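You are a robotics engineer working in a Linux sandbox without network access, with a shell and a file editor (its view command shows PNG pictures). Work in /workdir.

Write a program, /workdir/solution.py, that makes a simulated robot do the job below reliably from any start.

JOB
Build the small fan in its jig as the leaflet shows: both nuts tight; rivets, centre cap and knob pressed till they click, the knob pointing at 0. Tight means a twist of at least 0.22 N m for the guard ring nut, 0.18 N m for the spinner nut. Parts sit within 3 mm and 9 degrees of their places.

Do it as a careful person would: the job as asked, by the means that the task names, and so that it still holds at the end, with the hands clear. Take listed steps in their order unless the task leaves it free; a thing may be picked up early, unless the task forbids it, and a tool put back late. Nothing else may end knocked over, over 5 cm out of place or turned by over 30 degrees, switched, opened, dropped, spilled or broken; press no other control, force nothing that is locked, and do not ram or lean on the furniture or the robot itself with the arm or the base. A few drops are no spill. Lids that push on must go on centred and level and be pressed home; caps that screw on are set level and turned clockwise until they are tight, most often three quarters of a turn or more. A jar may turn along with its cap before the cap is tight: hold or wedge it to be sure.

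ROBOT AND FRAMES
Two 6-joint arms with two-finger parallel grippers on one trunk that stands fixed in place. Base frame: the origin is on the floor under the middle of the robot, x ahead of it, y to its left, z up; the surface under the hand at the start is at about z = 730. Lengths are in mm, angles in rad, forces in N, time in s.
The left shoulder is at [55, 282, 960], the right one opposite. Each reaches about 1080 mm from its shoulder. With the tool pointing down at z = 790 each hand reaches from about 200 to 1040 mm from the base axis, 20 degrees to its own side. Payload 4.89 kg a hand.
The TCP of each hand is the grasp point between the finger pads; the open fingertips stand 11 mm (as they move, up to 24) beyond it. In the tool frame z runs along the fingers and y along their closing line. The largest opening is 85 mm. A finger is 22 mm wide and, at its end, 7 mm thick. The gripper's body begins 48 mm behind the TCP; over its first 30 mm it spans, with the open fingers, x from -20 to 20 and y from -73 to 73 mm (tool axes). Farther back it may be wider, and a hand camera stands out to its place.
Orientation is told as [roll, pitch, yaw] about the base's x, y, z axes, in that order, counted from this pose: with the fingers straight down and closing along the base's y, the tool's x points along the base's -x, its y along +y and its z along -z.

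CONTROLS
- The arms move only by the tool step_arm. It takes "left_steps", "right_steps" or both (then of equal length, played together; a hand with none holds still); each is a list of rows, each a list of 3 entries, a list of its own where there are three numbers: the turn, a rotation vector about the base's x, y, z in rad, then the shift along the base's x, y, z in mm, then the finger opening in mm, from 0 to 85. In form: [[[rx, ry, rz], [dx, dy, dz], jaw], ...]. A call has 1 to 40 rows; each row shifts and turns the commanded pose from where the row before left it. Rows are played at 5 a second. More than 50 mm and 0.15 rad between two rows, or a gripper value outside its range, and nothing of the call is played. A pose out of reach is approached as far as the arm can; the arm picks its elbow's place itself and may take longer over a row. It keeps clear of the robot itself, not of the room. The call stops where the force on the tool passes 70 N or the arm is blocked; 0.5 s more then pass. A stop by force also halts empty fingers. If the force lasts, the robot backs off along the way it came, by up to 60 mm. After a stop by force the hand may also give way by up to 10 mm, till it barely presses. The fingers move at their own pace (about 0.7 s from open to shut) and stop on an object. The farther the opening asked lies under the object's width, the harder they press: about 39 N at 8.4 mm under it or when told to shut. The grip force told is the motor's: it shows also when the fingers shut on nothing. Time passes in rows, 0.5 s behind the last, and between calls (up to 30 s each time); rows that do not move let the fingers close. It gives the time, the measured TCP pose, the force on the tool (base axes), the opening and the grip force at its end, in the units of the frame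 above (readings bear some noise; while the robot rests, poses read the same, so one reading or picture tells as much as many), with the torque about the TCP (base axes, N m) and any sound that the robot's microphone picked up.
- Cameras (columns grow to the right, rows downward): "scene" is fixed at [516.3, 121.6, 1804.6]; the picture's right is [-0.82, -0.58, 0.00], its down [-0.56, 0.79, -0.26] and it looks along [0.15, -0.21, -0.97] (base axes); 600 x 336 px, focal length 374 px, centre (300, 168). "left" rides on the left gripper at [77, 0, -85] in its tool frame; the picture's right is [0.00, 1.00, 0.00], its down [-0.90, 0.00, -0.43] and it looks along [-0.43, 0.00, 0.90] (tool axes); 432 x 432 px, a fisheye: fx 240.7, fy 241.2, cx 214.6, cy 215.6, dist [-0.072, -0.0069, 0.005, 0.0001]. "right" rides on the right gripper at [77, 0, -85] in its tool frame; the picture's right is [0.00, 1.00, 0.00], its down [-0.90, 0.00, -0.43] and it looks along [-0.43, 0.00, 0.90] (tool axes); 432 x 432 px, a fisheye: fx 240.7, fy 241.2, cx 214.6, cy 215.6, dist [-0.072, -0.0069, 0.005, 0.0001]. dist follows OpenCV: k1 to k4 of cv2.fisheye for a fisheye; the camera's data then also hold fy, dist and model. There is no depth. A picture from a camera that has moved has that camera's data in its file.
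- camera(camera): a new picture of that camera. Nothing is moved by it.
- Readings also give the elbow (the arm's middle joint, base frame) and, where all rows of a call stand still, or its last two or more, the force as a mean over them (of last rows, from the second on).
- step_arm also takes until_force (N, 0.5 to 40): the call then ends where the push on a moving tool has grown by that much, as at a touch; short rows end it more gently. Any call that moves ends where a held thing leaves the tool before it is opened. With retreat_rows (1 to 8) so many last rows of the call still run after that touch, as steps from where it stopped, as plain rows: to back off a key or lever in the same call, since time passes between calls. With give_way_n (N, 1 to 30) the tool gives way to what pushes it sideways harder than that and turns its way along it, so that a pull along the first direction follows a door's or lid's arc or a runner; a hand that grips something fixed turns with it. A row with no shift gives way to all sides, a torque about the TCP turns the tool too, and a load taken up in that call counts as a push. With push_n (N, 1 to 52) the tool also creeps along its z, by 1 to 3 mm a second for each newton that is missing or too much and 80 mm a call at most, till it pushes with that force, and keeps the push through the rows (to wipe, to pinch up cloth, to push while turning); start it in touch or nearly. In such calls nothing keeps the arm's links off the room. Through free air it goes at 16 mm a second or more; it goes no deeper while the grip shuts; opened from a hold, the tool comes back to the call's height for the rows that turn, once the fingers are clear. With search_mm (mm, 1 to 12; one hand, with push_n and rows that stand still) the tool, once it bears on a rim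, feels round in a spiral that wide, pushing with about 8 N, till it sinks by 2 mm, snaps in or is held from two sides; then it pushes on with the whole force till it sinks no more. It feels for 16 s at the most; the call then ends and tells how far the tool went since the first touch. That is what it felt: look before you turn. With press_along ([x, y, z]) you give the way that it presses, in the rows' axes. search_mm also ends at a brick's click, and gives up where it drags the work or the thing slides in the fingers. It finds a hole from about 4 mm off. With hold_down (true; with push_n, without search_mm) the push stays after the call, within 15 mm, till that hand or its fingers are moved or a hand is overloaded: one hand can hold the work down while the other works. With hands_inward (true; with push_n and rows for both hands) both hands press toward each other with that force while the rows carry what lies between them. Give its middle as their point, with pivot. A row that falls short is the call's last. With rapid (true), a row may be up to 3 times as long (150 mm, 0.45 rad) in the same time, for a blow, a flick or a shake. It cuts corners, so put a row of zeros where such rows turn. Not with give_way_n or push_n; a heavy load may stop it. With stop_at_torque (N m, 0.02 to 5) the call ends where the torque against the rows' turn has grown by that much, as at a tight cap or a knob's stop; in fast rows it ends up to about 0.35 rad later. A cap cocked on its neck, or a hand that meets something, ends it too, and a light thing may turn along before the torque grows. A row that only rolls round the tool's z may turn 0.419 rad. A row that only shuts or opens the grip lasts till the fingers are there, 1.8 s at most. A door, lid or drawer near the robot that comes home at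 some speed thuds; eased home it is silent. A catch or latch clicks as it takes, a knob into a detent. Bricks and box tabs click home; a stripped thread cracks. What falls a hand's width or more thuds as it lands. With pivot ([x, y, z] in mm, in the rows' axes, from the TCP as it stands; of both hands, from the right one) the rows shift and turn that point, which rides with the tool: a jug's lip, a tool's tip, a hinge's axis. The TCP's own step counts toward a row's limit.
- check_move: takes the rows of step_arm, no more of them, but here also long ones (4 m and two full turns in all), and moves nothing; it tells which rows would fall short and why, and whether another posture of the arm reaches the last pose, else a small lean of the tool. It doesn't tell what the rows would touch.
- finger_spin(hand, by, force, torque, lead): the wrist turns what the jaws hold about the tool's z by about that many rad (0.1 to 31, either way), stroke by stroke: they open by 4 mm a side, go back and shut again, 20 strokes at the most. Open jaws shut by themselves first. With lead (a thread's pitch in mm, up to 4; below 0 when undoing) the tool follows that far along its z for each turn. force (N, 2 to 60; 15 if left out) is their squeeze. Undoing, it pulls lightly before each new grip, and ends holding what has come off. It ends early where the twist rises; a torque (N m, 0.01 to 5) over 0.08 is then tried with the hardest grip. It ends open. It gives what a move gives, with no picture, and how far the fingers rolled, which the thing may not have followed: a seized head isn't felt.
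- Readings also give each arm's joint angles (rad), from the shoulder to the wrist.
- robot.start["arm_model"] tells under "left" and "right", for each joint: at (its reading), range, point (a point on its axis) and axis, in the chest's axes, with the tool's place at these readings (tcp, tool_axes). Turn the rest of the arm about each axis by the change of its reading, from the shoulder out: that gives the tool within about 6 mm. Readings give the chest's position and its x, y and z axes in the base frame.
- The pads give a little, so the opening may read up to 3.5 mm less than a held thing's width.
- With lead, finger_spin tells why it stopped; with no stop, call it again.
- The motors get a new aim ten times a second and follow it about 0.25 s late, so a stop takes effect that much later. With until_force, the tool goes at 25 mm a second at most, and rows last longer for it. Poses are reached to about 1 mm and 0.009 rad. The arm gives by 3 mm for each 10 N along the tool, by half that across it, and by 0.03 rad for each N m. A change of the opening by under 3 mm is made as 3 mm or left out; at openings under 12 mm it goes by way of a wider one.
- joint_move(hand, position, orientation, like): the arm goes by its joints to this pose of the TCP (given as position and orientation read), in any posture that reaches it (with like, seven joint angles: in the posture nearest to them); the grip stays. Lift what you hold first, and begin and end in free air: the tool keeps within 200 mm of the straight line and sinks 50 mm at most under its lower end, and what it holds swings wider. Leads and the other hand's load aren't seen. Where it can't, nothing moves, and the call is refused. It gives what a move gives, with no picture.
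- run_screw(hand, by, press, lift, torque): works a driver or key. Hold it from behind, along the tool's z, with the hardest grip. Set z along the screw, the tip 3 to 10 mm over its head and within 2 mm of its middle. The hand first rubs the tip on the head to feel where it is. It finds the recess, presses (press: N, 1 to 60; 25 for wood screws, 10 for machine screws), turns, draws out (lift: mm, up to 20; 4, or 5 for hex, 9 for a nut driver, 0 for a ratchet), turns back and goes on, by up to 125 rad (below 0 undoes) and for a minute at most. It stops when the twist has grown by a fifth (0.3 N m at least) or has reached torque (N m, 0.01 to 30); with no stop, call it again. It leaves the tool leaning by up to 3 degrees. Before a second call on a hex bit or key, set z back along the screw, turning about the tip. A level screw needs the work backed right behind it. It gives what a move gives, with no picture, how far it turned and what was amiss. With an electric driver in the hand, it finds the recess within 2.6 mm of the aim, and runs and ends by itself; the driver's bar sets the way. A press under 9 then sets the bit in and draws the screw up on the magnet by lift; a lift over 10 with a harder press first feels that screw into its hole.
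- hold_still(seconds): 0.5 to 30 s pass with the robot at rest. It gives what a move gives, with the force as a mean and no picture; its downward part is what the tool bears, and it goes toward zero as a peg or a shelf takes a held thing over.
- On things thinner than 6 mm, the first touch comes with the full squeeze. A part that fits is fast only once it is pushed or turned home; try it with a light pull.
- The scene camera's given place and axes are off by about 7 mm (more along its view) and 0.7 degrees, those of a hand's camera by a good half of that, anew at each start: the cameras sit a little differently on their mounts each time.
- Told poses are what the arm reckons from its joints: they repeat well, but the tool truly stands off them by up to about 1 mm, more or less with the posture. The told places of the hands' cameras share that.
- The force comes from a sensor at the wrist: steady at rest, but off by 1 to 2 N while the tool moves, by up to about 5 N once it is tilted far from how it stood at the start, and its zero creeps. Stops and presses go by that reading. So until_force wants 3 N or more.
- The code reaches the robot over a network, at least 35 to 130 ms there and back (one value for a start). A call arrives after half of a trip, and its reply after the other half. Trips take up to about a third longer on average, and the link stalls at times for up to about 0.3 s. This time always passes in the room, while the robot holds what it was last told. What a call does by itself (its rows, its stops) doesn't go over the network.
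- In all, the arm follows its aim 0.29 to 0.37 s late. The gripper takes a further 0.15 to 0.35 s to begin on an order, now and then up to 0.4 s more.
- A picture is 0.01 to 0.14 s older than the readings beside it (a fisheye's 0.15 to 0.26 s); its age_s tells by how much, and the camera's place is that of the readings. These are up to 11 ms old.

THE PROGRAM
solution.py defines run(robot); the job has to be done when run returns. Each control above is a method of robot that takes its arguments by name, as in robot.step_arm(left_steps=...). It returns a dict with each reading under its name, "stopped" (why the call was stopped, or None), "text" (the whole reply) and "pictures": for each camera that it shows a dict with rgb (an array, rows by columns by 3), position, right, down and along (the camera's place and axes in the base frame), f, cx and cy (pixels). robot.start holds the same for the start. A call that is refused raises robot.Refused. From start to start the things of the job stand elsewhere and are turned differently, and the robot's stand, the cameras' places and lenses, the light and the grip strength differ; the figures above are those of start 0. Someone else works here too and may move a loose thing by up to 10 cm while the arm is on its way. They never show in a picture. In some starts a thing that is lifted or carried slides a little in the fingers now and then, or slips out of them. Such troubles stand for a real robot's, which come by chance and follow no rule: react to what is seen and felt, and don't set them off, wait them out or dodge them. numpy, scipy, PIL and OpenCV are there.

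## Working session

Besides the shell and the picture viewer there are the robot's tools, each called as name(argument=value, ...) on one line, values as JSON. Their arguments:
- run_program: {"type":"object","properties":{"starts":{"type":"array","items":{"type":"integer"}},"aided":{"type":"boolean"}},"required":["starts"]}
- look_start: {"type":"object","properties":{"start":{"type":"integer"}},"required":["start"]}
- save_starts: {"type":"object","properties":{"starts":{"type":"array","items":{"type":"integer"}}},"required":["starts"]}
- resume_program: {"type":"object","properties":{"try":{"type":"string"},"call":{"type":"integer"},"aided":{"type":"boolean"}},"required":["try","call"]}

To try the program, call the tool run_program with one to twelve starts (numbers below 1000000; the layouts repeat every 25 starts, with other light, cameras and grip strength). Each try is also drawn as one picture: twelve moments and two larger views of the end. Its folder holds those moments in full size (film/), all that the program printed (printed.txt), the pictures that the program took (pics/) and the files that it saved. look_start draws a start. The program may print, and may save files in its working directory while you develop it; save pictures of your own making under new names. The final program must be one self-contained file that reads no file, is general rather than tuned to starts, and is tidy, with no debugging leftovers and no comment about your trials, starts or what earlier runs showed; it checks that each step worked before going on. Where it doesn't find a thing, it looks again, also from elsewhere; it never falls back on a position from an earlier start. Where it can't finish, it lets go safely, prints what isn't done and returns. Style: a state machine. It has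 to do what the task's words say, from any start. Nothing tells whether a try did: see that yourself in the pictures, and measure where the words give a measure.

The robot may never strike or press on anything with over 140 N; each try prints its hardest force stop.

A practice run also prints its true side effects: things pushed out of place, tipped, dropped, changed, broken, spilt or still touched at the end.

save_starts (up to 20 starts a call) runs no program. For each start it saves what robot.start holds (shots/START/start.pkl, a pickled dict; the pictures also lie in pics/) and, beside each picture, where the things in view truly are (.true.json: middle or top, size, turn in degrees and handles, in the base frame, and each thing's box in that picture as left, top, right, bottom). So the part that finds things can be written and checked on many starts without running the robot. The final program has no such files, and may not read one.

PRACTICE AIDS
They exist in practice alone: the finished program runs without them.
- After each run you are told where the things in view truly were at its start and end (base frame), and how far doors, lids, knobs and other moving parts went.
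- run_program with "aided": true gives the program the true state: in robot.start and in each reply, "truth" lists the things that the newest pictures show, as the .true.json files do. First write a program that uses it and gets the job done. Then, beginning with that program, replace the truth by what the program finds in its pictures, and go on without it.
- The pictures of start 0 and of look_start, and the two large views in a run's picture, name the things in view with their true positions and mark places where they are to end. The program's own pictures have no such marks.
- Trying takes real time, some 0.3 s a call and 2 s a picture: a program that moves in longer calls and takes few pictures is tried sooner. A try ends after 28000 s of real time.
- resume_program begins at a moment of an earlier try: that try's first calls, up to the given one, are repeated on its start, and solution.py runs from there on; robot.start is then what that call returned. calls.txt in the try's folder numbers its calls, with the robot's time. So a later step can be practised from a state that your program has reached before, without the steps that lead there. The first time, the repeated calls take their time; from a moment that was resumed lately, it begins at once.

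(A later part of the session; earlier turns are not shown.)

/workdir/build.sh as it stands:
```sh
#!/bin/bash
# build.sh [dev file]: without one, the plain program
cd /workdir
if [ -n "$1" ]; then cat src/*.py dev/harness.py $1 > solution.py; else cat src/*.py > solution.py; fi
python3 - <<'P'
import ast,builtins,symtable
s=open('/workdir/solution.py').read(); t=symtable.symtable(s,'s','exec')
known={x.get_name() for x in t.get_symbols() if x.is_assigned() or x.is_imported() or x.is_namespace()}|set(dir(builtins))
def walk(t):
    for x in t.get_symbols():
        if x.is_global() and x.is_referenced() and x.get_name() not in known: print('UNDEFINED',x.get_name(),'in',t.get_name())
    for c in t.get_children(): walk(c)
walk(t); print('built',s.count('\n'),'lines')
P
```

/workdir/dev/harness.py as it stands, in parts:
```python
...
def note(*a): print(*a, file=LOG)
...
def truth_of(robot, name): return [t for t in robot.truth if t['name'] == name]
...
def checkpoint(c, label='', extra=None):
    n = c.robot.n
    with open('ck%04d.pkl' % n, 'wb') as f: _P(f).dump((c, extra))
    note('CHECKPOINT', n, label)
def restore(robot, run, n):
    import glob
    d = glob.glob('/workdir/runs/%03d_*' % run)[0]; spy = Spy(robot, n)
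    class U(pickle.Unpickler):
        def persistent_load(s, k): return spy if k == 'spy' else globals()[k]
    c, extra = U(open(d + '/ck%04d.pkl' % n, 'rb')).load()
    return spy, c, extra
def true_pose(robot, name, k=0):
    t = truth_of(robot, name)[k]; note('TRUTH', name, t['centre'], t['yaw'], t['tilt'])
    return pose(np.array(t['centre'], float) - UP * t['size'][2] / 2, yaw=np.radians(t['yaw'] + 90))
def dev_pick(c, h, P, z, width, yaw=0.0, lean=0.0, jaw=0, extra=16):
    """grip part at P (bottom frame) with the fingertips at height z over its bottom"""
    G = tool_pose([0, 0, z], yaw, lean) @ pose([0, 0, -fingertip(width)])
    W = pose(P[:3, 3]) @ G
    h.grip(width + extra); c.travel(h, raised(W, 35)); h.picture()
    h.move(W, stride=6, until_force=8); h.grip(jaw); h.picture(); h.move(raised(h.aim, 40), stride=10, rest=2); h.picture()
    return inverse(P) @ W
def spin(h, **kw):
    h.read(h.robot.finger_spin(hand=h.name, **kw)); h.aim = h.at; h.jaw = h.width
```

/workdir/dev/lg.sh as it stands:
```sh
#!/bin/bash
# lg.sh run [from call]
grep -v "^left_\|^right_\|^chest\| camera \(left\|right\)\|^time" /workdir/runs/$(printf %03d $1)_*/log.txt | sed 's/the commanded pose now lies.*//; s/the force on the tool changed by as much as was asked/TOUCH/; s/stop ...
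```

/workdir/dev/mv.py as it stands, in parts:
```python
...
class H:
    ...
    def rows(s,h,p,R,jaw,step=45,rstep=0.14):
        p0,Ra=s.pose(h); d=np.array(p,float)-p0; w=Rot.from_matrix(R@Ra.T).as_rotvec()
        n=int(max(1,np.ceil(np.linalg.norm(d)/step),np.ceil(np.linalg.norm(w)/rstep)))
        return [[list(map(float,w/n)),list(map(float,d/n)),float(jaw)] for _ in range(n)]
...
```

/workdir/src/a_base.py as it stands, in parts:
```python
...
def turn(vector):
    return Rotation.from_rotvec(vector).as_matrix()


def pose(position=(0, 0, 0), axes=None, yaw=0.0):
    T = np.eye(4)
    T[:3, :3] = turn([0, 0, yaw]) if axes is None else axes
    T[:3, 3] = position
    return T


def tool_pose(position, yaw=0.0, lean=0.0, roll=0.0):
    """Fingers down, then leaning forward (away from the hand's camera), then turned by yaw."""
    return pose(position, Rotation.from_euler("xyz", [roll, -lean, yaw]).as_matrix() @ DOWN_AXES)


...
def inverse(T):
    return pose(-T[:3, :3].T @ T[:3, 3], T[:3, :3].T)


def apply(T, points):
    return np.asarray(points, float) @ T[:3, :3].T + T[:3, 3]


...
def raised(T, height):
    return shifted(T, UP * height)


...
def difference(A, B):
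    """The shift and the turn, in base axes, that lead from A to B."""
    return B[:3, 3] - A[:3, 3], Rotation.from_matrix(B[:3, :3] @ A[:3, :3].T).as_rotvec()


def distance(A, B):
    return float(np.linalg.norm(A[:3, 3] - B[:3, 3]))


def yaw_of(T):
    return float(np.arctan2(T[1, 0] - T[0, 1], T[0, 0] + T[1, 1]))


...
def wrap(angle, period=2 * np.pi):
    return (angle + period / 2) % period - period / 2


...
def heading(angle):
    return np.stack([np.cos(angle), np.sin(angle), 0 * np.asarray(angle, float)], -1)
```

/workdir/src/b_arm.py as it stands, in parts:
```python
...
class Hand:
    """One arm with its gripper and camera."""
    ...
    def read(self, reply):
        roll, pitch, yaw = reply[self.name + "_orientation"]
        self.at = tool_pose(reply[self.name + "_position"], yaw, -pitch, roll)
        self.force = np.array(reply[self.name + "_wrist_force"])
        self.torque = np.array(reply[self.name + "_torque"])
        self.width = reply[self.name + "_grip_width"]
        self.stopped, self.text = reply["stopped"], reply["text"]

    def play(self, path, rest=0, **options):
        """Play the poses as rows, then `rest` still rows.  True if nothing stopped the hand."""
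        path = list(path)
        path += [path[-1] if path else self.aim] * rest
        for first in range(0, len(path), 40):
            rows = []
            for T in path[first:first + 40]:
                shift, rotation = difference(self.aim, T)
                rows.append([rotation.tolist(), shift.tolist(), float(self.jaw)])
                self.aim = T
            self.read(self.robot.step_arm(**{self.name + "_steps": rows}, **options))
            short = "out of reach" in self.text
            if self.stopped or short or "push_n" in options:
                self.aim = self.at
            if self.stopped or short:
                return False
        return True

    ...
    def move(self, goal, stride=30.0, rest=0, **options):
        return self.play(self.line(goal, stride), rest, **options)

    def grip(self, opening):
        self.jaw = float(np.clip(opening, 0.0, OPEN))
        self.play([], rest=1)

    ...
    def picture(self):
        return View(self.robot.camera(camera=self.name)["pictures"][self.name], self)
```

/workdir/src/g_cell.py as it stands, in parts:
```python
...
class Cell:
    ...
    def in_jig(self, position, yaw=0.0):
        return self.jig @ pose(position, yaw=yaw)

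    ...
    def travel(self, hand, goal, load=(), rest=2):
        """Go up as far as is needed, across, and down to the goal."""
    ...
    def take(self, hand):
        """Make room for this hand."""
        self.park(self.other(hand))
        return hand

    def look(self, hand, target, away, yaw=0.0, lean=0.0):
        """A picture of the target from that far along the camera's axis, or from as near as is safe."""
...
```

```bash
cd /workdir; dev/lg.sh 15
```

```text
#119 t406 R  1r d[0.0, 0.0, 0.0] j65 -> 749.2,-108.7,891.5 o -0.002,0.401,0.004 F 0,0.8,-0.1 T -0.09,0.02,0.02 w 65.1/0 
#120 t408 R  9r d[-31.2, 0.0, -3.6] j65 -> 717.7,-108.5,887.6 o -0.002,0,0.003 F -0.1,-0.3,0.2 T 0.06,0.01,-0.01 w 65.1/0 
#121 t410 R  5r d[0.0, 0.0, -25.0] j65 {'until_force': 6}-> 717.8,-108.3,862.5 o -0.002,0,0.003 F -0.1,0,0.4 T 0.01,0,0 w 65.1/0 
#122 t412 R  1r d[0.0, 0.0, 0.0] j44 -> 717.7,-108.3,862.6 o -0.002,0,0.003 F 0.3,0,0.4 T 0.01,0.05,0 w 48.7/21 
#123 t413 R  7r d[0.0, 0.0, 0.0] j44 {'stop_at_torque': 0.2}-> 717.8,-108.8,862.5 o -0.005,0,-0.091 F -0.8,-0.6,0.1 T -0.03,-0.01,0 w 48.7/21 row 5: the torque grew by the amount asked; the commanded pose is now the measured one
TRUTH rotor hub [718.0, -108.0, 844.0] -94.0 0
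#125 t414 R  3r d[-0.4, 0.6, 0.7] j44 -> 717.7,-108.6,863 o 0.002,0.003,0.009 F 0,-2.8,0.2 T -0.04,0.01,-0.03 w 48.7/21 
#126 t416 R  1r d[0.0, 0.0, 0.0] j65 -> 717.5,-107.9,863 o 0.002,0.003,0.009 F -0.5,0.2,0.6 T -0.01,-0.04,0 w 65.7/0 
#127 t418 R  6r d[0.0, 0.0, 40.0] j65 -> 717.3,-107.8,903.3 o 0.002,0.003,0.009 F -0.1,0.5,-0.2 T -0.09,0,-0.03 w 65.7/0 
TRUTH rotor hub [718.0, -108.0, 844.0] -88.0 0
#129 t419 R  1r d[0.0, 0.0, 0.0] j60 -> 717.3,-107.8,903.3 o 0.002,0.003,0.009 F 0,0.1,0.1 T -0.02,0.01,-0.03 w 59.5/0 
#130 t423 R  14r d[-169.8, -106.1, -63.4] j60 -> 547.6,-214.3,839.6 o 0.003,0.297,0.005 F 0,0.6,0 T -0.07,0.01,0.01 w 59.5/0 
#132 t425 R  1r d[0.0, 0.0, 0.0] j13 -> 547.6,-214.3,839.7 o 0.003,0.297,0.005 F 0.1,0.8,0 T -0.1,0.03,0.01 w 12.7/0 
#133 t427 R  8r d[-19.4, 0.0, -40.4] j13 -> 528,-214.4,799.4 o 0,0.002,0.003 F -0.1,0.7,0.1 T -0.08,0.01,-0.01 w 12.7/0 
#135 t429 R  6r d[0.0, 0.0, -18.0] j13 {'until_force': 5}-> 528,-214.4,781.3 o 0,0.003,0.003 F 0,0.2,0.5 T -0.01,0.02,0 w 12.7/0 
#136 t431 R  1r d[0.0, 0.0, 0.0] j0 -> 528,-214.3,781.2 o 0,0.003,0.003 F 0.1,1,0.6 T -0.03,0.05,-0.02 w 3.1/37 
#138 t433 R  7r d[0.0, 0.0, 20.0] j0 -> 528.4,-214.4,801.5 o 0,0.003,0.003 F 0,0.1,-0.2 T 0.01,0.02,-0.03 w 3.1/37 
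#139 t434 R  4r d[0.0, 0.0, 20.0] j0 -> 528.2,-214.3,821.7 o 0,0.003,0.003 F 0.1,0,-0.6 T 0.01,0.05,-0.02 w 3.1/37 
#141 t439 R  17r d[225.9, 107.4, 91.0] j0 -> 753.6,-106.3,912.7 o -0.002,0,0.04 F 0,0.2,0.1 T -0.02,0.02,-0.01 w 2.8/37 
#142 t441 R  7r d[0.0, 0.0, -21.0] j0 -> 753.7,-106.6,891.8 o -0.002,0,0.04 F -0.1,0.2,0 T -0.03,0,-0.01 w 2.8/37 
BL [([770.0, -106.0, 863.0], 2.0, 0), ([544.0, -292.0, 752.0], 0.0, 0), ([544.0, -370.0, 752.0], 0.0, 0)]
CHECKPOINT 143 blade above
#144 t443 R  14r d[0.0, 0.0, -21.0] j0 {'until_force': 3}-> 754.3,-106.4,885.3 o -0.002,0,0.04 F 0.3,0.6,0.8 T -0.07,0.01,-0.01 w 2.8/37 row 7: TOUCH; 
gap 12.928296965005075 BL [([770.0, -106.0, 856.0], 2.0, 0), ([544.0, -292.0, 752.0], 0.0, 0), ([544.0, -370.0, 752.0], 0.0, 0)]
#146 t449 R  5r d[0.0, 0.0, 0.0] j0 {'push_n': 5, 'search_mm': 2}-> 754.4,-108.4,870.8 o -0.002,0.007,0.049 F 0,0,1.4 T -0.02,0.08,0.01 w 2.8/37 the right tool went since the first touch: [-0.3, -2.2, -14.2] | row 5: it sank and bears again, or is held from two sides; the commanded pose is now the measured one
gap -1.5717030349949255 BL [([770.0, -107.0, 841.0], 3.0, 0), ([544.0, -292.0, 752.0], 0.0, 0), ([544.0, -370.0, 752.0], 0.0, 0)]
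#148 t451 R  1r d[0.0, 0.0, 0.0] j13 -> 754.4,-108.4,870.8 o -0.002,0.007,0.049 F -0.3,0.1,0.2 T -0.01,-0.01,0.01 w 12.7/0 
#149 t453 R  7r d[0.0, 0.0, 35.0] j13 -> 754.2,-108.2,906 o -0.002,0.007,0.049 F 0,0.1,-0.5 T -0.01,0.02,-0.02 w 12.7/0 
BL [([770.0, -108.0, 839.0], 2.0, 5), ([544.0, -292.0, 752.0], 0.0, 0), ([544.0, -370.0, 752.0], 0.0, 0)]
TRUTH rotor hub [718.0, -109.0, 844.0] -90.0 2
CHECKPOINT 150 blade done
#151 t455 R  1r d[0.0, 0.0, 0.0] j60 -> 754.2,-108.2,906 o -0.002,0.007,0.049 F -0.1,0.5,-0.2 T -0.05,0,-0.01 w 60.8/0 
#152 t459 R  18r d[-199.7, -183.8, -113.5] j60 -> 555,-291.7,792.5 o 0,0.3,0.003 F -0.1,0.9,0.2 T -0.12,0.01,0.01 w 60.8/0 
#154 t461 R  1r d[0.0, 0.0, 0.0] j13 -> 555,-291.7,792.6 o 0,0.3,0.003 F -0.1,0.9,0.2 T -0.12,0.01,0.02 w 13.3/0 
#155 t464 R  8r d[-26.3, 0.0, 7.1] j13 -> 528.5,-291.9,799.8 o 0,-0.002,0.004 F 0.5,0.3,-0.2 T -0.03,0.08,-0.01 w 13.3/0 
#157 t466 R  6r d[0.0, 0.0, -18.0] j13 {'until_force': 5}-> 529.1,-292.1,781.3 o 0,0,0.004 F 0.1,-0.1,0.5 T 0.03,0.03,0 w 13.3/0 
#158 t467 R  1r d[0.0, 0.0, 0.0] j0 -> 529.1,-292.1,781.2 o 0,0,0.004 F 0.1,-0.1,0.4 T 0.01,0.03,0 w 3.1/37 
#160 t469 R  7r d[0.0, 0.0, 20.0] j0 -> 528.7,-292.1,801.5 o 0,0,0.004 F 0,0.3,-0.3 T -0.03,0.02,-0.03 w 3.1/37 
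#161 t471 R  4r d[0.0, 0.0, 20.0] j0 -> 528.9,-292,821.5 o 0,-0.002,0.004 F -0.1,0.4,-0.2 T -0.03,0.01,-0.04 w 3.1/37 
#163 t477 R  26r d[170.5, 215.8, 91.0] j0 -> 699.1,-76.1,912.7 o 0.002,0,2.094 F -0.1,0,0.1 T -0.01,0.01,-0.01 w 2.8/36 
#164 t479 R  7r d[0.0, 0.0, -21.0] j0 -> 699,-76,891.2 o 0.004,0,2.094 F -0.6,-0.1,0.3 T 0.04,-0.06,0 w 2.8/36 
BL [([770.0, -108.0, 839.0], 2.0, 5), ([692.0, -62.0, 862.0], 120.0, 1), ([544.0, -370.0, 752.0], 0.0, 0)]
CHECKPOINT 165 blade above
#166 t483 R  14r d[0.0, 0.0, -21.0] j0 {'until_force': 3}-> 698.8,-75.8,870.6 o 0.004,0,2.094 F 0.1,0,1.5 T -0.01,0.04,0.01 w 2.8/36 
gap -1.7717030349948573 BL [([770.0, -109.0, 840.0], 0.0, 6), ([692.0, -63.0, 841.0], 120.0, 0), ([544.0, -370.0, 752.0], 0.0, 0)]
#168 t484 R  1r d[0.0, 0.0, 0.0] j13 -> 698.8,-75.8,870.6 o 0.004,0,2.094 F 0.3,0.2,0.7 T -0.02,0.05,0.01 w 12.7/0 
#169 t486 R  7r d[0.0, 0.0, 35.0] j13 -> 698.9,-75.9,905.6 o 0.004,0,2.094 F -0.1,0,-0.4 T 0,0,-0.02 w 12.7/0 
BL [([770.0, -109.0, 839.0], 0.0, 8), ([692.0, -63.0, 840.0], 120.0, 5), ([544.0, -370.0, 752.0], 0.0, 0)]
TRUTH rotor hub [718.0, -108.0, 844.0] -90.0 3
CHECKPOINT 170 blade done
#171 t488 R  1r d[0.0, 0.0, 0.0] j60 -> 698.9,-75.9,905.6 o 0.004,0,2.093 F -0.1,0.3,-0.3 T -0.04,0.01,-0.03 w 60.5/0 
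#172 t494 R  28r d[-144.0, -293.8, -113.1] j60 -> 555,-368.7,792.3 o -0.002,0.297,0 F 0.2,0.9,-0.1 T -0.13,0.06,0.03 w 60.5/0 
#174 t496 R  1r d[0.0, 0.0, 0.0] j13 -> 555,-368.7,792.5 o -0.002,0.297,0 F 0.1,0.7,0.2 T -0.09,0.03,0.01 w 13.3/0 
#175 t498 R  8r d[-26.3, 0.0, 7.1] j13 -> 528.9,-368.8,799.9 o 0.002,0,0 F 0.3,0.2,0.4 T -0.02,0.06,0 w 13.3/0 
#177 t500 R  6r d[0.0, 0.0, -18.0] j13 {'until_force': 5}-> 528.6,-368.7,781.8 o 0.002,0,0 F -0.1,0.3,0.4 T -0.03,0.01,-0.01 w 13.3/0 
#178 t502 R  1r d[0.0, 0.0, 0.0] j0 -> 528.7,-368.6,781.8 o 0.002,0,0 F 0,0.3,0.2 T -0.03,0.02,-0.01 w 3.1/37 
#180 t504 R  7r d[0.0, 0.0, 20.0] j0 -> 528.4,-368.6,802 o 0.002,0,0 F -0.4,0.2,-0.3 T -0.01,-0.03,-0.03 w 3.1/37 
#181 t506 R  4r d[0.0, 0.0, 20.0] j0 -> 529,-368.4,822.1 o 0.002,0,0 F -0.1,0.3,-0.5 T -0.03,0.01,-0.02 w 3.1/37 
#183 t512 R  25r d[170.5, 230.2, 91.0] j0 -> 698.5,-137.5,912.6 o -0.002,0.002,-2.094 F -0.3,0.1,0 T -0.01,-0.03,-0.01 w 3.1/36 
#184 t514 R  7r d[0.0, 0.0, -21.0] j0 -> 698.7,-137.5,892 o -0.002,0,-2.094 F -0.1,0.4,0.4 T -0.04,0.01,-0.01 w 3.1/36 
BL [([770.0, -109.0, 839.0], 0.0, 8), ([692.0, -63.0, 840.0], 120.0, 5), ([691.0, -149.0, 862.0], -120.0, 2)]
CHECKPOINT 185 blade above
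#186 t516 R  14r d[0.0, 0.0, -21.0] j0 {'until_force': 3}-> 699,-137.4,886.7 o -0.002,0.002,-2.094 F -0.3,0.4,1.4 T -0.01,-0.03,0.01 w 2.8/36 row 6: TOUCH; 
gap 14.328296965005165 BL [([770.0, -109.0, 840.0], 0.0, 5), ([692.0, -63.0, 840.0], 120.0, 5), ([691.0, -149.0, 857.0], -120.0, 2)]
#188 t533 R  5r d[0.0, 0.0, 0.0] j0 {'push_n': 5, 'search_mm': 2}-> 697.6,-139,885.6 o 0.005,0.003,-2.11 F 1.7,0.1,6.1 T 0.08,-0.12,-0.05 w 2.8/37 the right tool went since the first touch: [-1.4, -1.6, -0.9]
gap 13.228296965005143 BL [([769.0, -111.0, 844.0], -1.0, 5), ([692.0, -63.0, 843.0], 119.0, 8), ([690.0, -150.0, 855.0], -121.0, 2)]
#190 t535 R  1r d[0.0, 0.0, 0.0] j13 -> 697.4,-138.9,885.7 o 0.003,0.003,-2.112 F -0.1,0.4,0 T -0.04,-0.01,-0.01 w 12.7/0 
#191 t537 R  7r d[0.0, 0.0, 35.0] j13 -> 696.7,-138.9,918 o -0.001,-0.002,-2.095 F -0.5,0,-0.3 T 0.02,-0.06,-0.02 w 12.7/0 
BL [([770.0, -110.0, 839.0], -1.0, 7), ([693.0, -62.0, 840.0], 119.0, 5), ([693.0, -148.0, 846.0], -121.0, 34)]
TRUTH rotor hub [718.0, -108.0, 844.0] -91.0 2
CHECKPOINT 192 blade done
```

View /workdir/tmp/m.png

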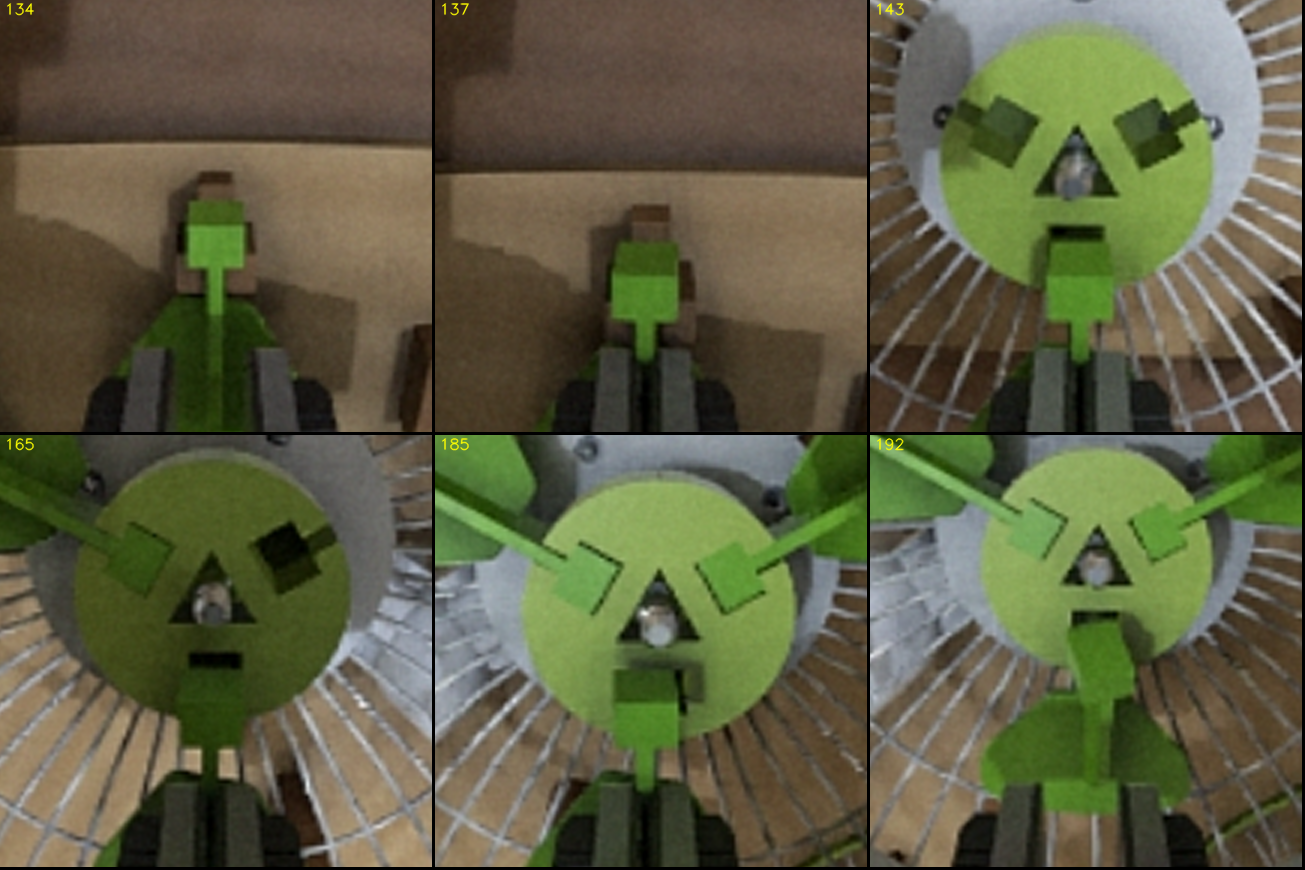

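```bash
cd /workdir && python3 - <<'E'
s=open('src/b_arm.py').read()
s=s.replace('''                shift, rotation = difference(self.aim, T)
                rows.append([rotation.tolist(), shift.tolist(), float(self.jaw)])
                self.aim = T
''','''                shift, rotation = difference(self.aim, T)
                shift, rotation = shift.round(1), rotation.round(3)
                rows.append([rotation.tolist(), shift.tolist(), float(self.jaw)])
                self.aim = pose(self.aim[:3, 3] + shift, turn(rotation) @ self.aim[:3, :3])
''')
open('src/b_arm.py','w').write(s)
s=open('dev/harness.py').read()
s+='''_play = Hand.play
def _spy_play(self, *a, **k):
    r = _play(self, *a, **k); d, w = difference(self.aim, self.at)
    if np.abs(d).max() > 0.9 or np.abs(w).max() > 0.01: note('   off aim', d.round(1), w.round(3).tolist())
    return r
Hand.play = _spy_play
'''
open('dev/harness.py','w').write(s)
E
cat > dev/e7.py <<'E'
def run(robot):
    robot,c,(G,goal)=restore(robot,15,185); h=c.right; h.aim=h.at
    TT=lambda n:note('T',n,[(t['centre'],t['yaw'],t['tilt']) for t in truth_of(robot,n)])
    h.move(raised(goal,25),stride=5,rest=1); h.move(raised(goal,19),stride=5,rest=2); h.picture(); TT('rotor blade')
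    h.move(raised(goal,-2),stride=1.5,until_force=3); note('gap',h.at[2,3]-goal[2,3])
    if h.at[2,3]-goal[2,3]>3: h.play([],rest=5,push_n=5,search_mm=2); note('gap',h.at[2,3]-goal[2,3])
    h.grip(13); h.move(raised(h.aim,35),stride=8); h.grip(85); c.look(h,apply(c.jig,[0,0,120]),150,0,-0.4); TT('rotor blade'); checkpoint(c,'blades done')
    c.look(h,apply(c.jig,[-169,245,15]),150,0,-0.3); P=true_pose(robot,'spinner nut')
    G=dev_pick(c,h,P,8,30); goal=c.in_jig([0,0,123])@G
    c.travel(h,raised(goal,30)); h.picture(); TT('spinner nut')
    h.move(raised(goal,12),stride=5,until_force=5)
    h.move(raised(goal,-2),stride=2,until_force=5); h.picture(); TT('spinner nut'); TT('rotor blade'); TT('rotor hub'); checkpoint(c,'spinner touched',G)
    z0=truth_of(robot,'spinner nut')[0]['centre'][2]
    h.play([],rest=3,push_n=6); spin(h,by=9.0,force=20,torque=0.3,lead=1); h.picture(); TT('spinner nut')
    sign=1 if truth_of(robot,'spinner nut')[0]['centre'][2]<z0 or h.stopped else -1
    for k in range(4):
        spin(h,by=31.0*sign,force=20,torque=0.3,lead=1); h.picture(); TT('spinner nut'); note('stopped',h.stopped)
        if 'twist' in h.text: break
    h.grip(50); h.move(raised(h.aim,40),stride=10); h.grip(85); c.look(h,apply(c.jig,[0,0,130]),150,0,-0.4); TT('rotor blade'); TT('rotor hub'); c.look(h,apply(c.jig,[0,0,130]),170,1.57,0.5); checkpoint(c,'spinner done')
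    c.stacks['basket']=[(*c.jig[:2,3],135,880)]
    c.look(h,apply(c.jig,[0,-270,30]),220,0,-0.3); P=true_pose(robot,'green-rimmed grille'); c.stacks['g']=[(P[0,3],P[1,3],135,785)]
    G=dev_pick(c,h,P,33,40); c.stacks.pop('g'); goal=c.in_jig([0,0,129])@G
    load=apply(inverse(G),heading(np.arange(16)*np.pi/8)*132)
    c.travel(h,raised(goal,35),load); h.picture(); TT('green-rimmed grille'); h.move(raised(goal,10),stride=5,until_force=5); h.picture()
    h.move(raised(goal,-4),stride=2,until_force=5); h.picture(); TT('green-rimmed grille')
    h.grip(60); h.move(raised(h.aim,35),stride=10); h.grip(85); c.stacks['basket']=[(*c.jig[:2,3],135,880),(*c.jig[:2,3],90,895),(*c.jig[:2,3],22,903)]
    c.look(h,apply(c.jig,[0,0,150]),210,0,-0.4); TT('green-rimmed grille'); checkpoint(c,'grille done')
E
./build.sh dev/e7.py
```

```text
built 715 lines
```

resume_program(try="runs/015_start10", call=185, aided=true)

```text
start 10: the program ran to its end; ended at 824 s after 62 calls; force stops 0; side effects: none; picture: runs/016_start10/film.png
truly, at the start (base frame, mm): white guard basket middle [737.0, 112.0, 764.0], turned -75.0 degrees; rotor hub middle [548.0, 67.0, 748.0], turned -90.0 degrees; rotor blade middle [544.0, -214.0, 752.0], turned 0.0 degrees; rotor blade middle [544.0, -292.0, 752.0], turned 0.0 degrees; rotor blade middle [544.0, -370.0, 752.0], turned 0.0 degrees; green-rimmed grille middle [718.0, -378.0, 760.0], turned -90.0 degrees; guard ring nut middle [548.0, -8.0, 746.0], turned -90.0 degrees; spinner nut middle [548.0, 137.0, 749.0], turned -90.0 degrees; push rivet middle [523.0, -443.0, 753.0], turned -90.0 degrees; push rivet middle [568.0, -443.0, 753.0], turned -90.0 degrees; push rivet middle [523.0, -486.0, 753.0],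 turned -90.0 degrees; push rivet middle [568.0, -486.0, 753.0], turned -90.0 degrees; centre cap middle [548.0, 257.0, 747.0], turned -90.0 degrees; dial knob middle [548.0, 197.0, 747.0], turned -65.0 degrees; small fan body middle [634.0, -108.0, 800.0], turned -90.0 degrees; fan jig board middle [663.0, -108.0, 792.0], turned -90.0 degrees
truly, at the end (base frame, mm): white guard basket middle [719.0, -107.0, 839.0], turned -89.0 degrees; rotor hub middle [718.0, -108.0, 844.0], turned -91.0 degrees; rotor blade middle [771.0, -109.0, 841.0], turned 0.0 degrees; rotor blade middle [693.0, -62.0, 841.0], turned 120.0 degrees; rotor blade middle [691.0, -153.0, 841.0], turned -119.0 degrees; green-rimmed grille middle [719.0, -107.0, 879.0], turned -89.0 degrees; guard ring nut middle [718.0, -108.0, 824.0], turned -98.0 degrees; spinner nut middle [718.0, -108.0, 863.0], turned -171.0 degrees; push rivet middle [523.0, -443.0, 753.0], turned -90.0 degrees; push rivet middle [568.0, -443.0, 753.0], turned -90.0 degrees; push rivet middle [523.0, -486.0, 753.0], turned -90.0 degrees; push rivet middle [568.0, -486.0, 753.0], turned -90.0 degrees; centre cap middle [548.0, 257.0, 747.0], turned -90.0 degrees; dial knob middle [548.0, 197.0, 747.0], turned -65.0 degrees; small fan body middle [634.0, -108.0, 800.0], turned -90.0 degrees; fan jig board middle [663.0, -108.0, 792.0], turned -90.0 degrees
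```

```bash
cd /workdir; dev/lg.sh 16 | grep -v "R  1r d\[0.0, 0.0, 0.0\]" | sed 's/ T [-0-9.,]* w/ w/'
```

```text
#186 t515 R  3r d[0.4, -2.5, 5.4] j0 -> 699.4,-140,897.3 o -0.002,0.001,-2.094 F -0.1,0.4,-0.3 w 3.1/37 
#187 t517 R  4r d[0.0, 0.0, -6.0] j0 -> 699.3,-140,890.8 o -0.002,0,-2.094 F -0.1,0.3,0.4 w 2.8/37 
T rotor blade [([770.0, -109.0, 839.0], 0.0, 8), ([692.0, -63.0, 840.0], 120.0, 5), ([691.0, -151.0, 861.0], -120.0, 2)]
#189 t519 R  15r d[0.0, 0.0, -21.0] j0 {'until_force': 3}-> 699.6,-140.1,886.6 o -0.002,0.001,-2.094 F 0.1,0.3,1.1 w 2.8/37 row 6: TOUCH; 
gap 14.228296965005143
#190 t536 R  5r d[0.0, 0.0, 0.0] j0 {'push_n': 5, 'search_mm': 2}-> 698.9,-139.2,885.4 o 0.007,0.005,-2.075 F 0.6,-1.7,6.4 w 2.8/36 the right tool went since the first touch: [-0.4, 1.0, -1.1]
gap 13.028296965005097
#192 t540 R  5r d[0.0, 0.0, 35.0] j13 -> 698.1,-139.2,918.1 o -0.002,0,-2.093 F 0.1,0.3,0 w 12.7/0 
   off aim [-0.8  0.  -2.3] [0.0, 0.01, -0.018]
   off aim [-0.8  0.1 -2.3] [0.0, 0.01, -0.018]
#194 t548 R  29r d[49.6, 31.0, -28.6] j85 -> 748.1,-107.6,889.8 o -0.012,0.396,-0.016 F 0,0.9,0.1 w 85.2/0 
   off aim [-0.4  0.6 -2. ] [-0.012, -0.004, -0.011]
T rotor blade [([770.0, -109.0, 839.0], -1.0, 7), ([693.0, -62.0, 840.0], 119.0, 5), ([695.0, -148.0, 844.0], -119.0, 32)]
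CHECKPOINT 195 blades done
#196 t553 R  19r d[-174.0, 244.5, -102.1] j85 -> 573.6,137.1,787.3 o -0.01,0.297,-0.014 F 0.5,0.9,0.1 w 85.2/0 
   off aim [-0.9  0.8 -2.4] [-0.01, -0.003, -0.011]
TRUTH spinner nut [548.0, 137.0, 749.0] -90.0 0
   off aim [-0.8  0.8 -2.3] [-0.01, -0.003, -0.011]
#199 t557 R  8r d[-26.5, 0.7, 15.1] j46 -> 547.5,137.2,802.8 o -0.003,-0.004,-0.014 F 0.3,0.4,-0.1 w 45.9/0 
   off aim [-0.5  0.2 -2. ] [-0.003, -0.004, -0.014]
#201 t559 R  6r d[0.0, 0.0, -35.0] j46 {'until_force': 8}-> 547.9,137.3,767.7 o -0.003,-0.004,-0.014 F 0.2,0.2,0.6 w 45.9/0 
   off aim [-0.1  0.3 -2.1] [-0.003, -0.004, -0.014]
   off aim [-0.1  0.4 -2. ] [-0.003, -0.004, -0.014]
#204 t563 R  6r d[0.0, 0.0, 40.0] j0 -> 547.3,136.7,807.5 o -0.003,-0.004,-0.014 F 0,0.2,-0.5 w 31.9/41 
   off aim [-0.7 -0.3 -2.3] [-0.003, -0.004, -0.014]
#206 t568 R  18r d[169.4, -245.2, 104.6] j0 -> 716.7,-108.1,912 o -0.003,-0.004,-0.014 F -0.1,0.7,0.2 w 31.9/41 
   off aim [-0.7  0.1 -2.4] [-0.003, -0.004, -0.017]
T spinner nut [([717.0, -107.0, 894.0], -90.0, 0)]
#208 t569 R  4r d[0.0, 0.0, -18.0] j0 {'until_force': 5}-> 716.5,-108.1,895.4 o -0.005,-0.004,-0.014 F -0.6,0.2,3.4 w 31.9/42 
   off aim [-0.9  0.1 -1. ] [-0.005, -0.004, -0.017]
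#209 t570 R  7r d[0.0, 0.0, -14.0] j0 {'until_force': 5}-> 716.4,-108.3,895.4 o -0.003,-0.004,-0.014 F -0.7,0.3,1.8 w 31.9/42 row 3: TOUCH; 
T spinner nut [([717.0, -108.0, 877.0], -90.0, 0)]
T rotor blade [([770.0, -108.0, 840.0], 1.0, 5), ([692.0, -63.0, 840.0], 120.0, 5), ([691.0, -150.0, 843.0], -125.0, 19)]
T rotor hub [([718.0, -108.0, 844.0], -89.0, 0)]
CHECKPOINT 210 spinner touched
#211 t572 R  3r d[0.0, 0.0, 0.0] j0 {'push_n': 6}-> 716.9,-108.2,895.2 o -0.005,-0.004,-0.014 F -0.9,-0.2,4.9 w 31.9/41 
#212 t614 R finger_spin  {'by': 9.0, 'force': 20, 'torque': 0.3, 'lead': 1}-> 717.2,-108.5,892.1 o -0.003,-0.012,0.414 F 0.5,0.2,-0.1 w 47.7/0 fingers rolled: 9.006 | strokes: 5
T spinner nut [([718.0, -108.0, 869.0], 114.0, 0)]
#214 t683 R finger_spin  {'by': 31.0, 'force': 20, 'torque': 0.3, 'lead': 1}-> 718.1,-108.9,890.3 o -0.011,-0.002,-2.389 F -0.3,0.3,0.2 w 47.7/0 fingers rolled: 18.5 | strokes: 7
T spinner nut [([718.0, -108.0, 866.0], 132.0, 0)]
stopped None
#216 t750 R finger_spin  {'by': 31.0, 'force': 20, 'torque': 0.3, 'lead': 1}-> 718.2,-108.8,887.9 o 0.009,0.002,-2.375 F 0.1,0.1,0 w 47.7/0 fingers rolled: 15.708 | strokes: 6
T spinner nut [([718.0, -108.0, 864.0], -48.0, 0)]
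stopped None
#218 t776 R finger_spin  {'by': 31.0, 'force': 20, 'torque': 0.3, 'lead': 1}-> 718.7,-108.9,887.8 o -0.005,0,-0.653 F -0.3,0.5,0.2 w 47.7/0 fingers rolled: 2.321 | strokes: 3 | stopped: the twist at the wrist rose to the torque asked for
T spinner nut [([718.0, -108.0, 863.0], -171.0, 0)]
stopped the twist at the wrist rose to the torque asked for
#221 t780 R  4r d[0.0, 0.0, 40.0] j50 -> 718.6,-108.8,928.5 o -0.005,0,-0.653 F -0.2,0.5,-0.2 w 50.5/0 
#223 t785 R  15r d[29.8, 0.7, -26.0] j85 -> 748.7,-108.7,902.5 o 0,0.399,0 F -0.1,1,-0.1 w 85.2/0 
T rotor blade [([771.0, -109.0, 841.0], 0.0, 3), ([693.0, -62.0, 841.0], 120.0, 3), ([691.0, -153.0, 841.0], -119.0, 3)]
T rotor hub [([718.0, -108.0, 844.0], -91.0, 0)]
#225 t792 R  29r d[-31.1, -29.4, 20.4] j85 -> 717.7,-138.1,922.6 o 0,-0.502,1.571 F 0.5,0.6,-0.2 w 85.2/0 
CHECKPOINT 226 spinner done
#227 t798 R  28r d[17.5, -240.6, -48.2] j85 -> 735,-378.3,874.2 o -0.002,0.3,0.002 F 0,0.8,0.3 w 85.2/0 
TRUTH green-rimmed grille [718.0, -378.0, 760.0] -90.0 0
#230 t802 R  8r d[-16.9, 0.2, -45.3] j56 -> 717.3,-378,828.8 o 0,0,0.003 F -0.1,0.5,0.5 w 56.4/0 
#232 t804 R  6r d[0.0, 0.0, -35.0] j56 {'until_force': 8}-> 717.8,-378.2,794.3 o 0,0,0.003 F -0.1,0.4,0.7 w 56.4/0 
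#235 t808 R  6r d[0.0, 0.0, 40.0] j0 -> 718,-378,834.2 o 0,0,0.003 F -0.1,0.1,-1.1 w 39.7/42 
#237 t812 R  18r d[-0.6, 269.8, 115.7] j0 -> 717,-108.7,950 o 0,0,0.003 F 0,-0.2,-0.7 w 39.7/41 
T green-rimmed grille [([717.0, -108.0, 916.0], -90.0, 0)]
#239 t814 R  6r d[0.0, 0.0, -25.0] j0 {'until_force': 5}-> 717.8,-108.4,924.2 o 0,0,0.003 F 0.1,0.3,-0.1 w 39.7/42 
#241 t817 R  8r d[0.0, 0.0, -14.0] j0 {'until_force': 5}-> 717.6,-108.5,918.2 o -0.01,-0.002,0.005 F 0.1,0.5,0.2 w 39.7/42 row 7: TOUCH; 
T green-rimmed grille [([718.0, -108.0, 885.0], -90.0, 1)]
#244 t820 R  4r d[0.0, 0.0, 35.0] j60 -> 717.7,-108.3,953.6 o 0,0.002,0.004 F -0.2,0,-0.1 w 60.5/0 
#246 t824 R  9r d[28.3, 0.3, 28.5] j85 -> 745.2,-108.2,982.3 o 0.011,0.399,0 F -0.1,1.4,-0.3 w 85.2/0 
T green-rimmed grille [([719.0, -107.0, 879.0], -89.0, 0)]
CHECKPOINT 247 grille done
```

```bash
cd /workdir && cat > dev/e8.py <<'E'
def run(robot):
    robot,c,_=restore(robot,16,247); h=c.right
    TT=lambda n:note('T',n,[(t['centre'],t['yaw'],t['tilt']) for t in truth_of(robot,n)])
    def sync(): h.play([],rest=2); h.aim=h.at if distance(h.aim,h.at)>1 else h.aim
    c.look(h,apply(c.jig,[0,0,150]),200,1.57,0.75)
    c.stacks['rack']=[(*apply(c.jig,[-172,-356,0])[:2],50,767)]
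    for k,(hole,ang,lean) in enumerate((((-149.5,-335),-135,0),((-194.5,-335),135,0),((-149.5,-378),45,0.5))):
        th=np.radians(ang); yaw=wrap(th+np.pi) if lean==0 else th
        P=c.in_jig([*hole,11]); off=3.5 if lean==0 else 11*np.cos(lean)-3
        G=pose([-off,0,16+11*np.sin(lean)])@tool_pose([0,0,0],0,lean)@pose([0,0,-24.3])
        h.grip(26); c.travel(h,raised(P@G,25)); h.picture(); h.move(P@G,stride=5,until_force=6); h.grip(0); h.move(raised(h.aim,16),stride=3); h.move(raised(h.aim,25),stride=10,rest=2); h.picture()
        goal=c.in_jig(heading(th)*121.2+[1,0.8,119],yaw)@G
        c.travel(h,raised(goal,40),[[0,0,42]]); h.move(raised(goal,16),stride=5,until_force=5); h.picture(); TT('push rivet')
        h.move(raised(goal,-2),stride=1.5,until_force=4); note('gap',h.at[2,3]-goal[2,3])
        if h.at[2,3]-goal[2,3]>6: h.play([],rest=5,push_n=8,search_mm=3,press_along=[0,0,-1]); note('gap',h.at[2,3]-goal[2,3])
        h.picture(); TT('push rivet')
        if k==0:
            for n in (15,30,45):
                h.play([],rest=6,push_n=n); note('gap',h.at[2,3]-goal[2,3]); h.picture(); TT('push rivet')
                if 'click' in h.text: break
        h.grip(26); h.move(raised(h.aim,22),stride=6); sync(); h.picture(); TT('push rivet')
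        if k>0:
            h.grip(0); top=c.in_jig(heading(th)*121.2+[1,0.8,143],yaw)@pose([-11*np.cos(lean)*(lean>0),0,11*np.sin(lean)])@tool_pose([0,0,0],0,lean)@pose([0,0,-24.3])
            h.move(raised(top,12),rest=1); h.move(raised(top,-3),stride=1.5,until_force=4); note('gap',h.at[2,3]-top[2,3])
            for n in (15,30,48):
                h.play([],rest=6,push_n=n,press_along=[0,0,-1]); note('gap',h.at[2,3]-top[2,3])
                if 'click' in h.text: break
            h.move(raised(h.aim,30),stride=6); sync(); h.grip(40); h.picture(); TT('push rivet')
    checkpoint(c,'rivets')
    h.grip(85); h=c.take(c.left); h.grip(85)
    c.look(h,apply(c.jig,[-169,365,15]),150,0,-0.3); P=true_pose(robot,'centre cap')
    G=dev_pick(c,h,P,5,49); goal=c.in_jig([1,0.8,158],yaw_of(P))@G
    c.travel(h,raised(goal,35)); h.move(raised(goal,18),stride=5,until_force=5); h.picture(); TT('centre cap')
    h.move(raised(goal,-4),stride=1.5,until_force=4); h.picture(); TT('centre cap')
    for n in (10,25,45):
        h.play([],rest=6,push_n=n,**({'search_mm':3} if n==10 else {})); h.picture(); TT('centre cap')
        if 'click' in h.text: break
    h.grip(65); h.move(raised(h.aim,30),stride=6); sync(); h.grip(85); c.stacks['basket'].append((*c.jig[:2,3],26,908)); h.picture(); TT('centre cap'); TT('green-rimmed grille')
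    c.look(h,apply(c.jig,[-169,305,15]),150,0,-0.3); P=true_pose(robot,'dial knob')
    G=dev_pick(c,h,P,5,32,yaw=yaw_of(P)); goal=c.in_jig([-168,0,46])@G
    c.travel(h,raised(goal,35)); h.move(raised(goal,16),stride=5,until_force=5); h.picture(); TT('dial knob')
    h.move(raised(goal,-3),stride=1.5,until_force=4); h.picture(); TT('dial knob')
    for n in (10,25,45):
        h.play([],rest=6,push_n=n,**({'search_mm':3} if n==10 else {})); h.picture(); TT('dial knob')
        if 'click' in h.text: break
    h.grip(48); h.move(raised(h.aim,30),stride=6); sync(); h.picture(); TT('dial knob')
E
./build.sh dev/e8.py
```

```text
built 734 lines
```

resume_program(try="runs/016_start10", call=247, aided=true)

```text
start 10: the program ran to its end; ended at 1056 s after 135 calls; force stops 0; side effects: none; picture: runs/017_start10/film.png
truly, at the start (base frame, mm): white guard basket middle [737.0, 112.0, 764.0], turned -75.0 degrees; rotor hub middle [548.0, 67.0, 748.0], turned -90.0 degrees; rotor blade middle [544.0, -214.0, 752.0], turned 0.0 degrees; rotor blade middle [544.0, -292.0, 752.0], turned 0.0 degrees; rotor blade middle [544.0, -370.0, 752.0], turned 0.0 degrees; green-rimmed grille middle [718.0, -378.0, 760.0], turned -90.0 degrees; guard ring nut middle [548.0, -8.0, 746.0], turned -90.0 degrees; spinner nut middle [548.0, 137.0, 749.0], turned -90.0 degrees; push rivet middle [523.0, -443.0, 753.0], turned -90.0 degrees; push rivet middle [568.0, -443.0, 753.0], turned -90.0 degrees; push rivet middle [523.0, -486.0, 753.0], turned -90.0 degrees; push rivet middle [568.0, -486.0, 753.0], turned -90.0 degrees; centre cap middle [548.0, 257.0, 747.0], turned -90.0 degrees; dial knob middle [548.0, 197.0, 747.0], turned -65.0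 degrees; small fan body middle [634.0, -108.0, 800.0], turned -90.0 degrees; fan jig board middle [663.0, -108.0, 792.0], turned -90.0 degrees
truly, at the end (base frame, mm): white guard basket middle [719.0, -107.0, 839.0], turned -89.0 degrees; rotor hub middle [718.0, -107.0, 844.0], turned -90.0 degrees; rotor blade middle [771.0, -109.0, 841.0], turned 0.0 degrees; rotor blade middle [693.0, -61.0, 841.0], turned 120.0 degrees; rotor blade middle [691.0, -152.0, 841.0], turned -120.0 degrees; green-rimmed grille middle [719.0, -107.0, 879.0], turned -89.0 degrees; guard ring nut middle [718.0, -107.0, 824.0], turned -98.0 degrees; spinner nut middle [718.0, -107.0, 863.0], turned -171.0 degrees; push rivet middle [632.0, -23.0, 862.0], turned -135.0 degrees; push rivet middle [635.0, -194.0, 862.0], turned -45.0 degrees; push rivet middle [523.0, -486.0, 753.0], turned -90.0 degrees; push rivet middle [569.0, -487.0, 753.0], turned -90.0 degrees; centre cap middle [719.0, -107.0, 898.0], turned -90.0 degrees; dial knob middle [550.0, -109.0, 784.0], turned -90.0 degrees; small fan body middle [634.0, -108.0, 800.0], turned -89.0 degrees; fan jig board middle [663.0, -108.0, 792.0], turned -90.0 degrees
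```

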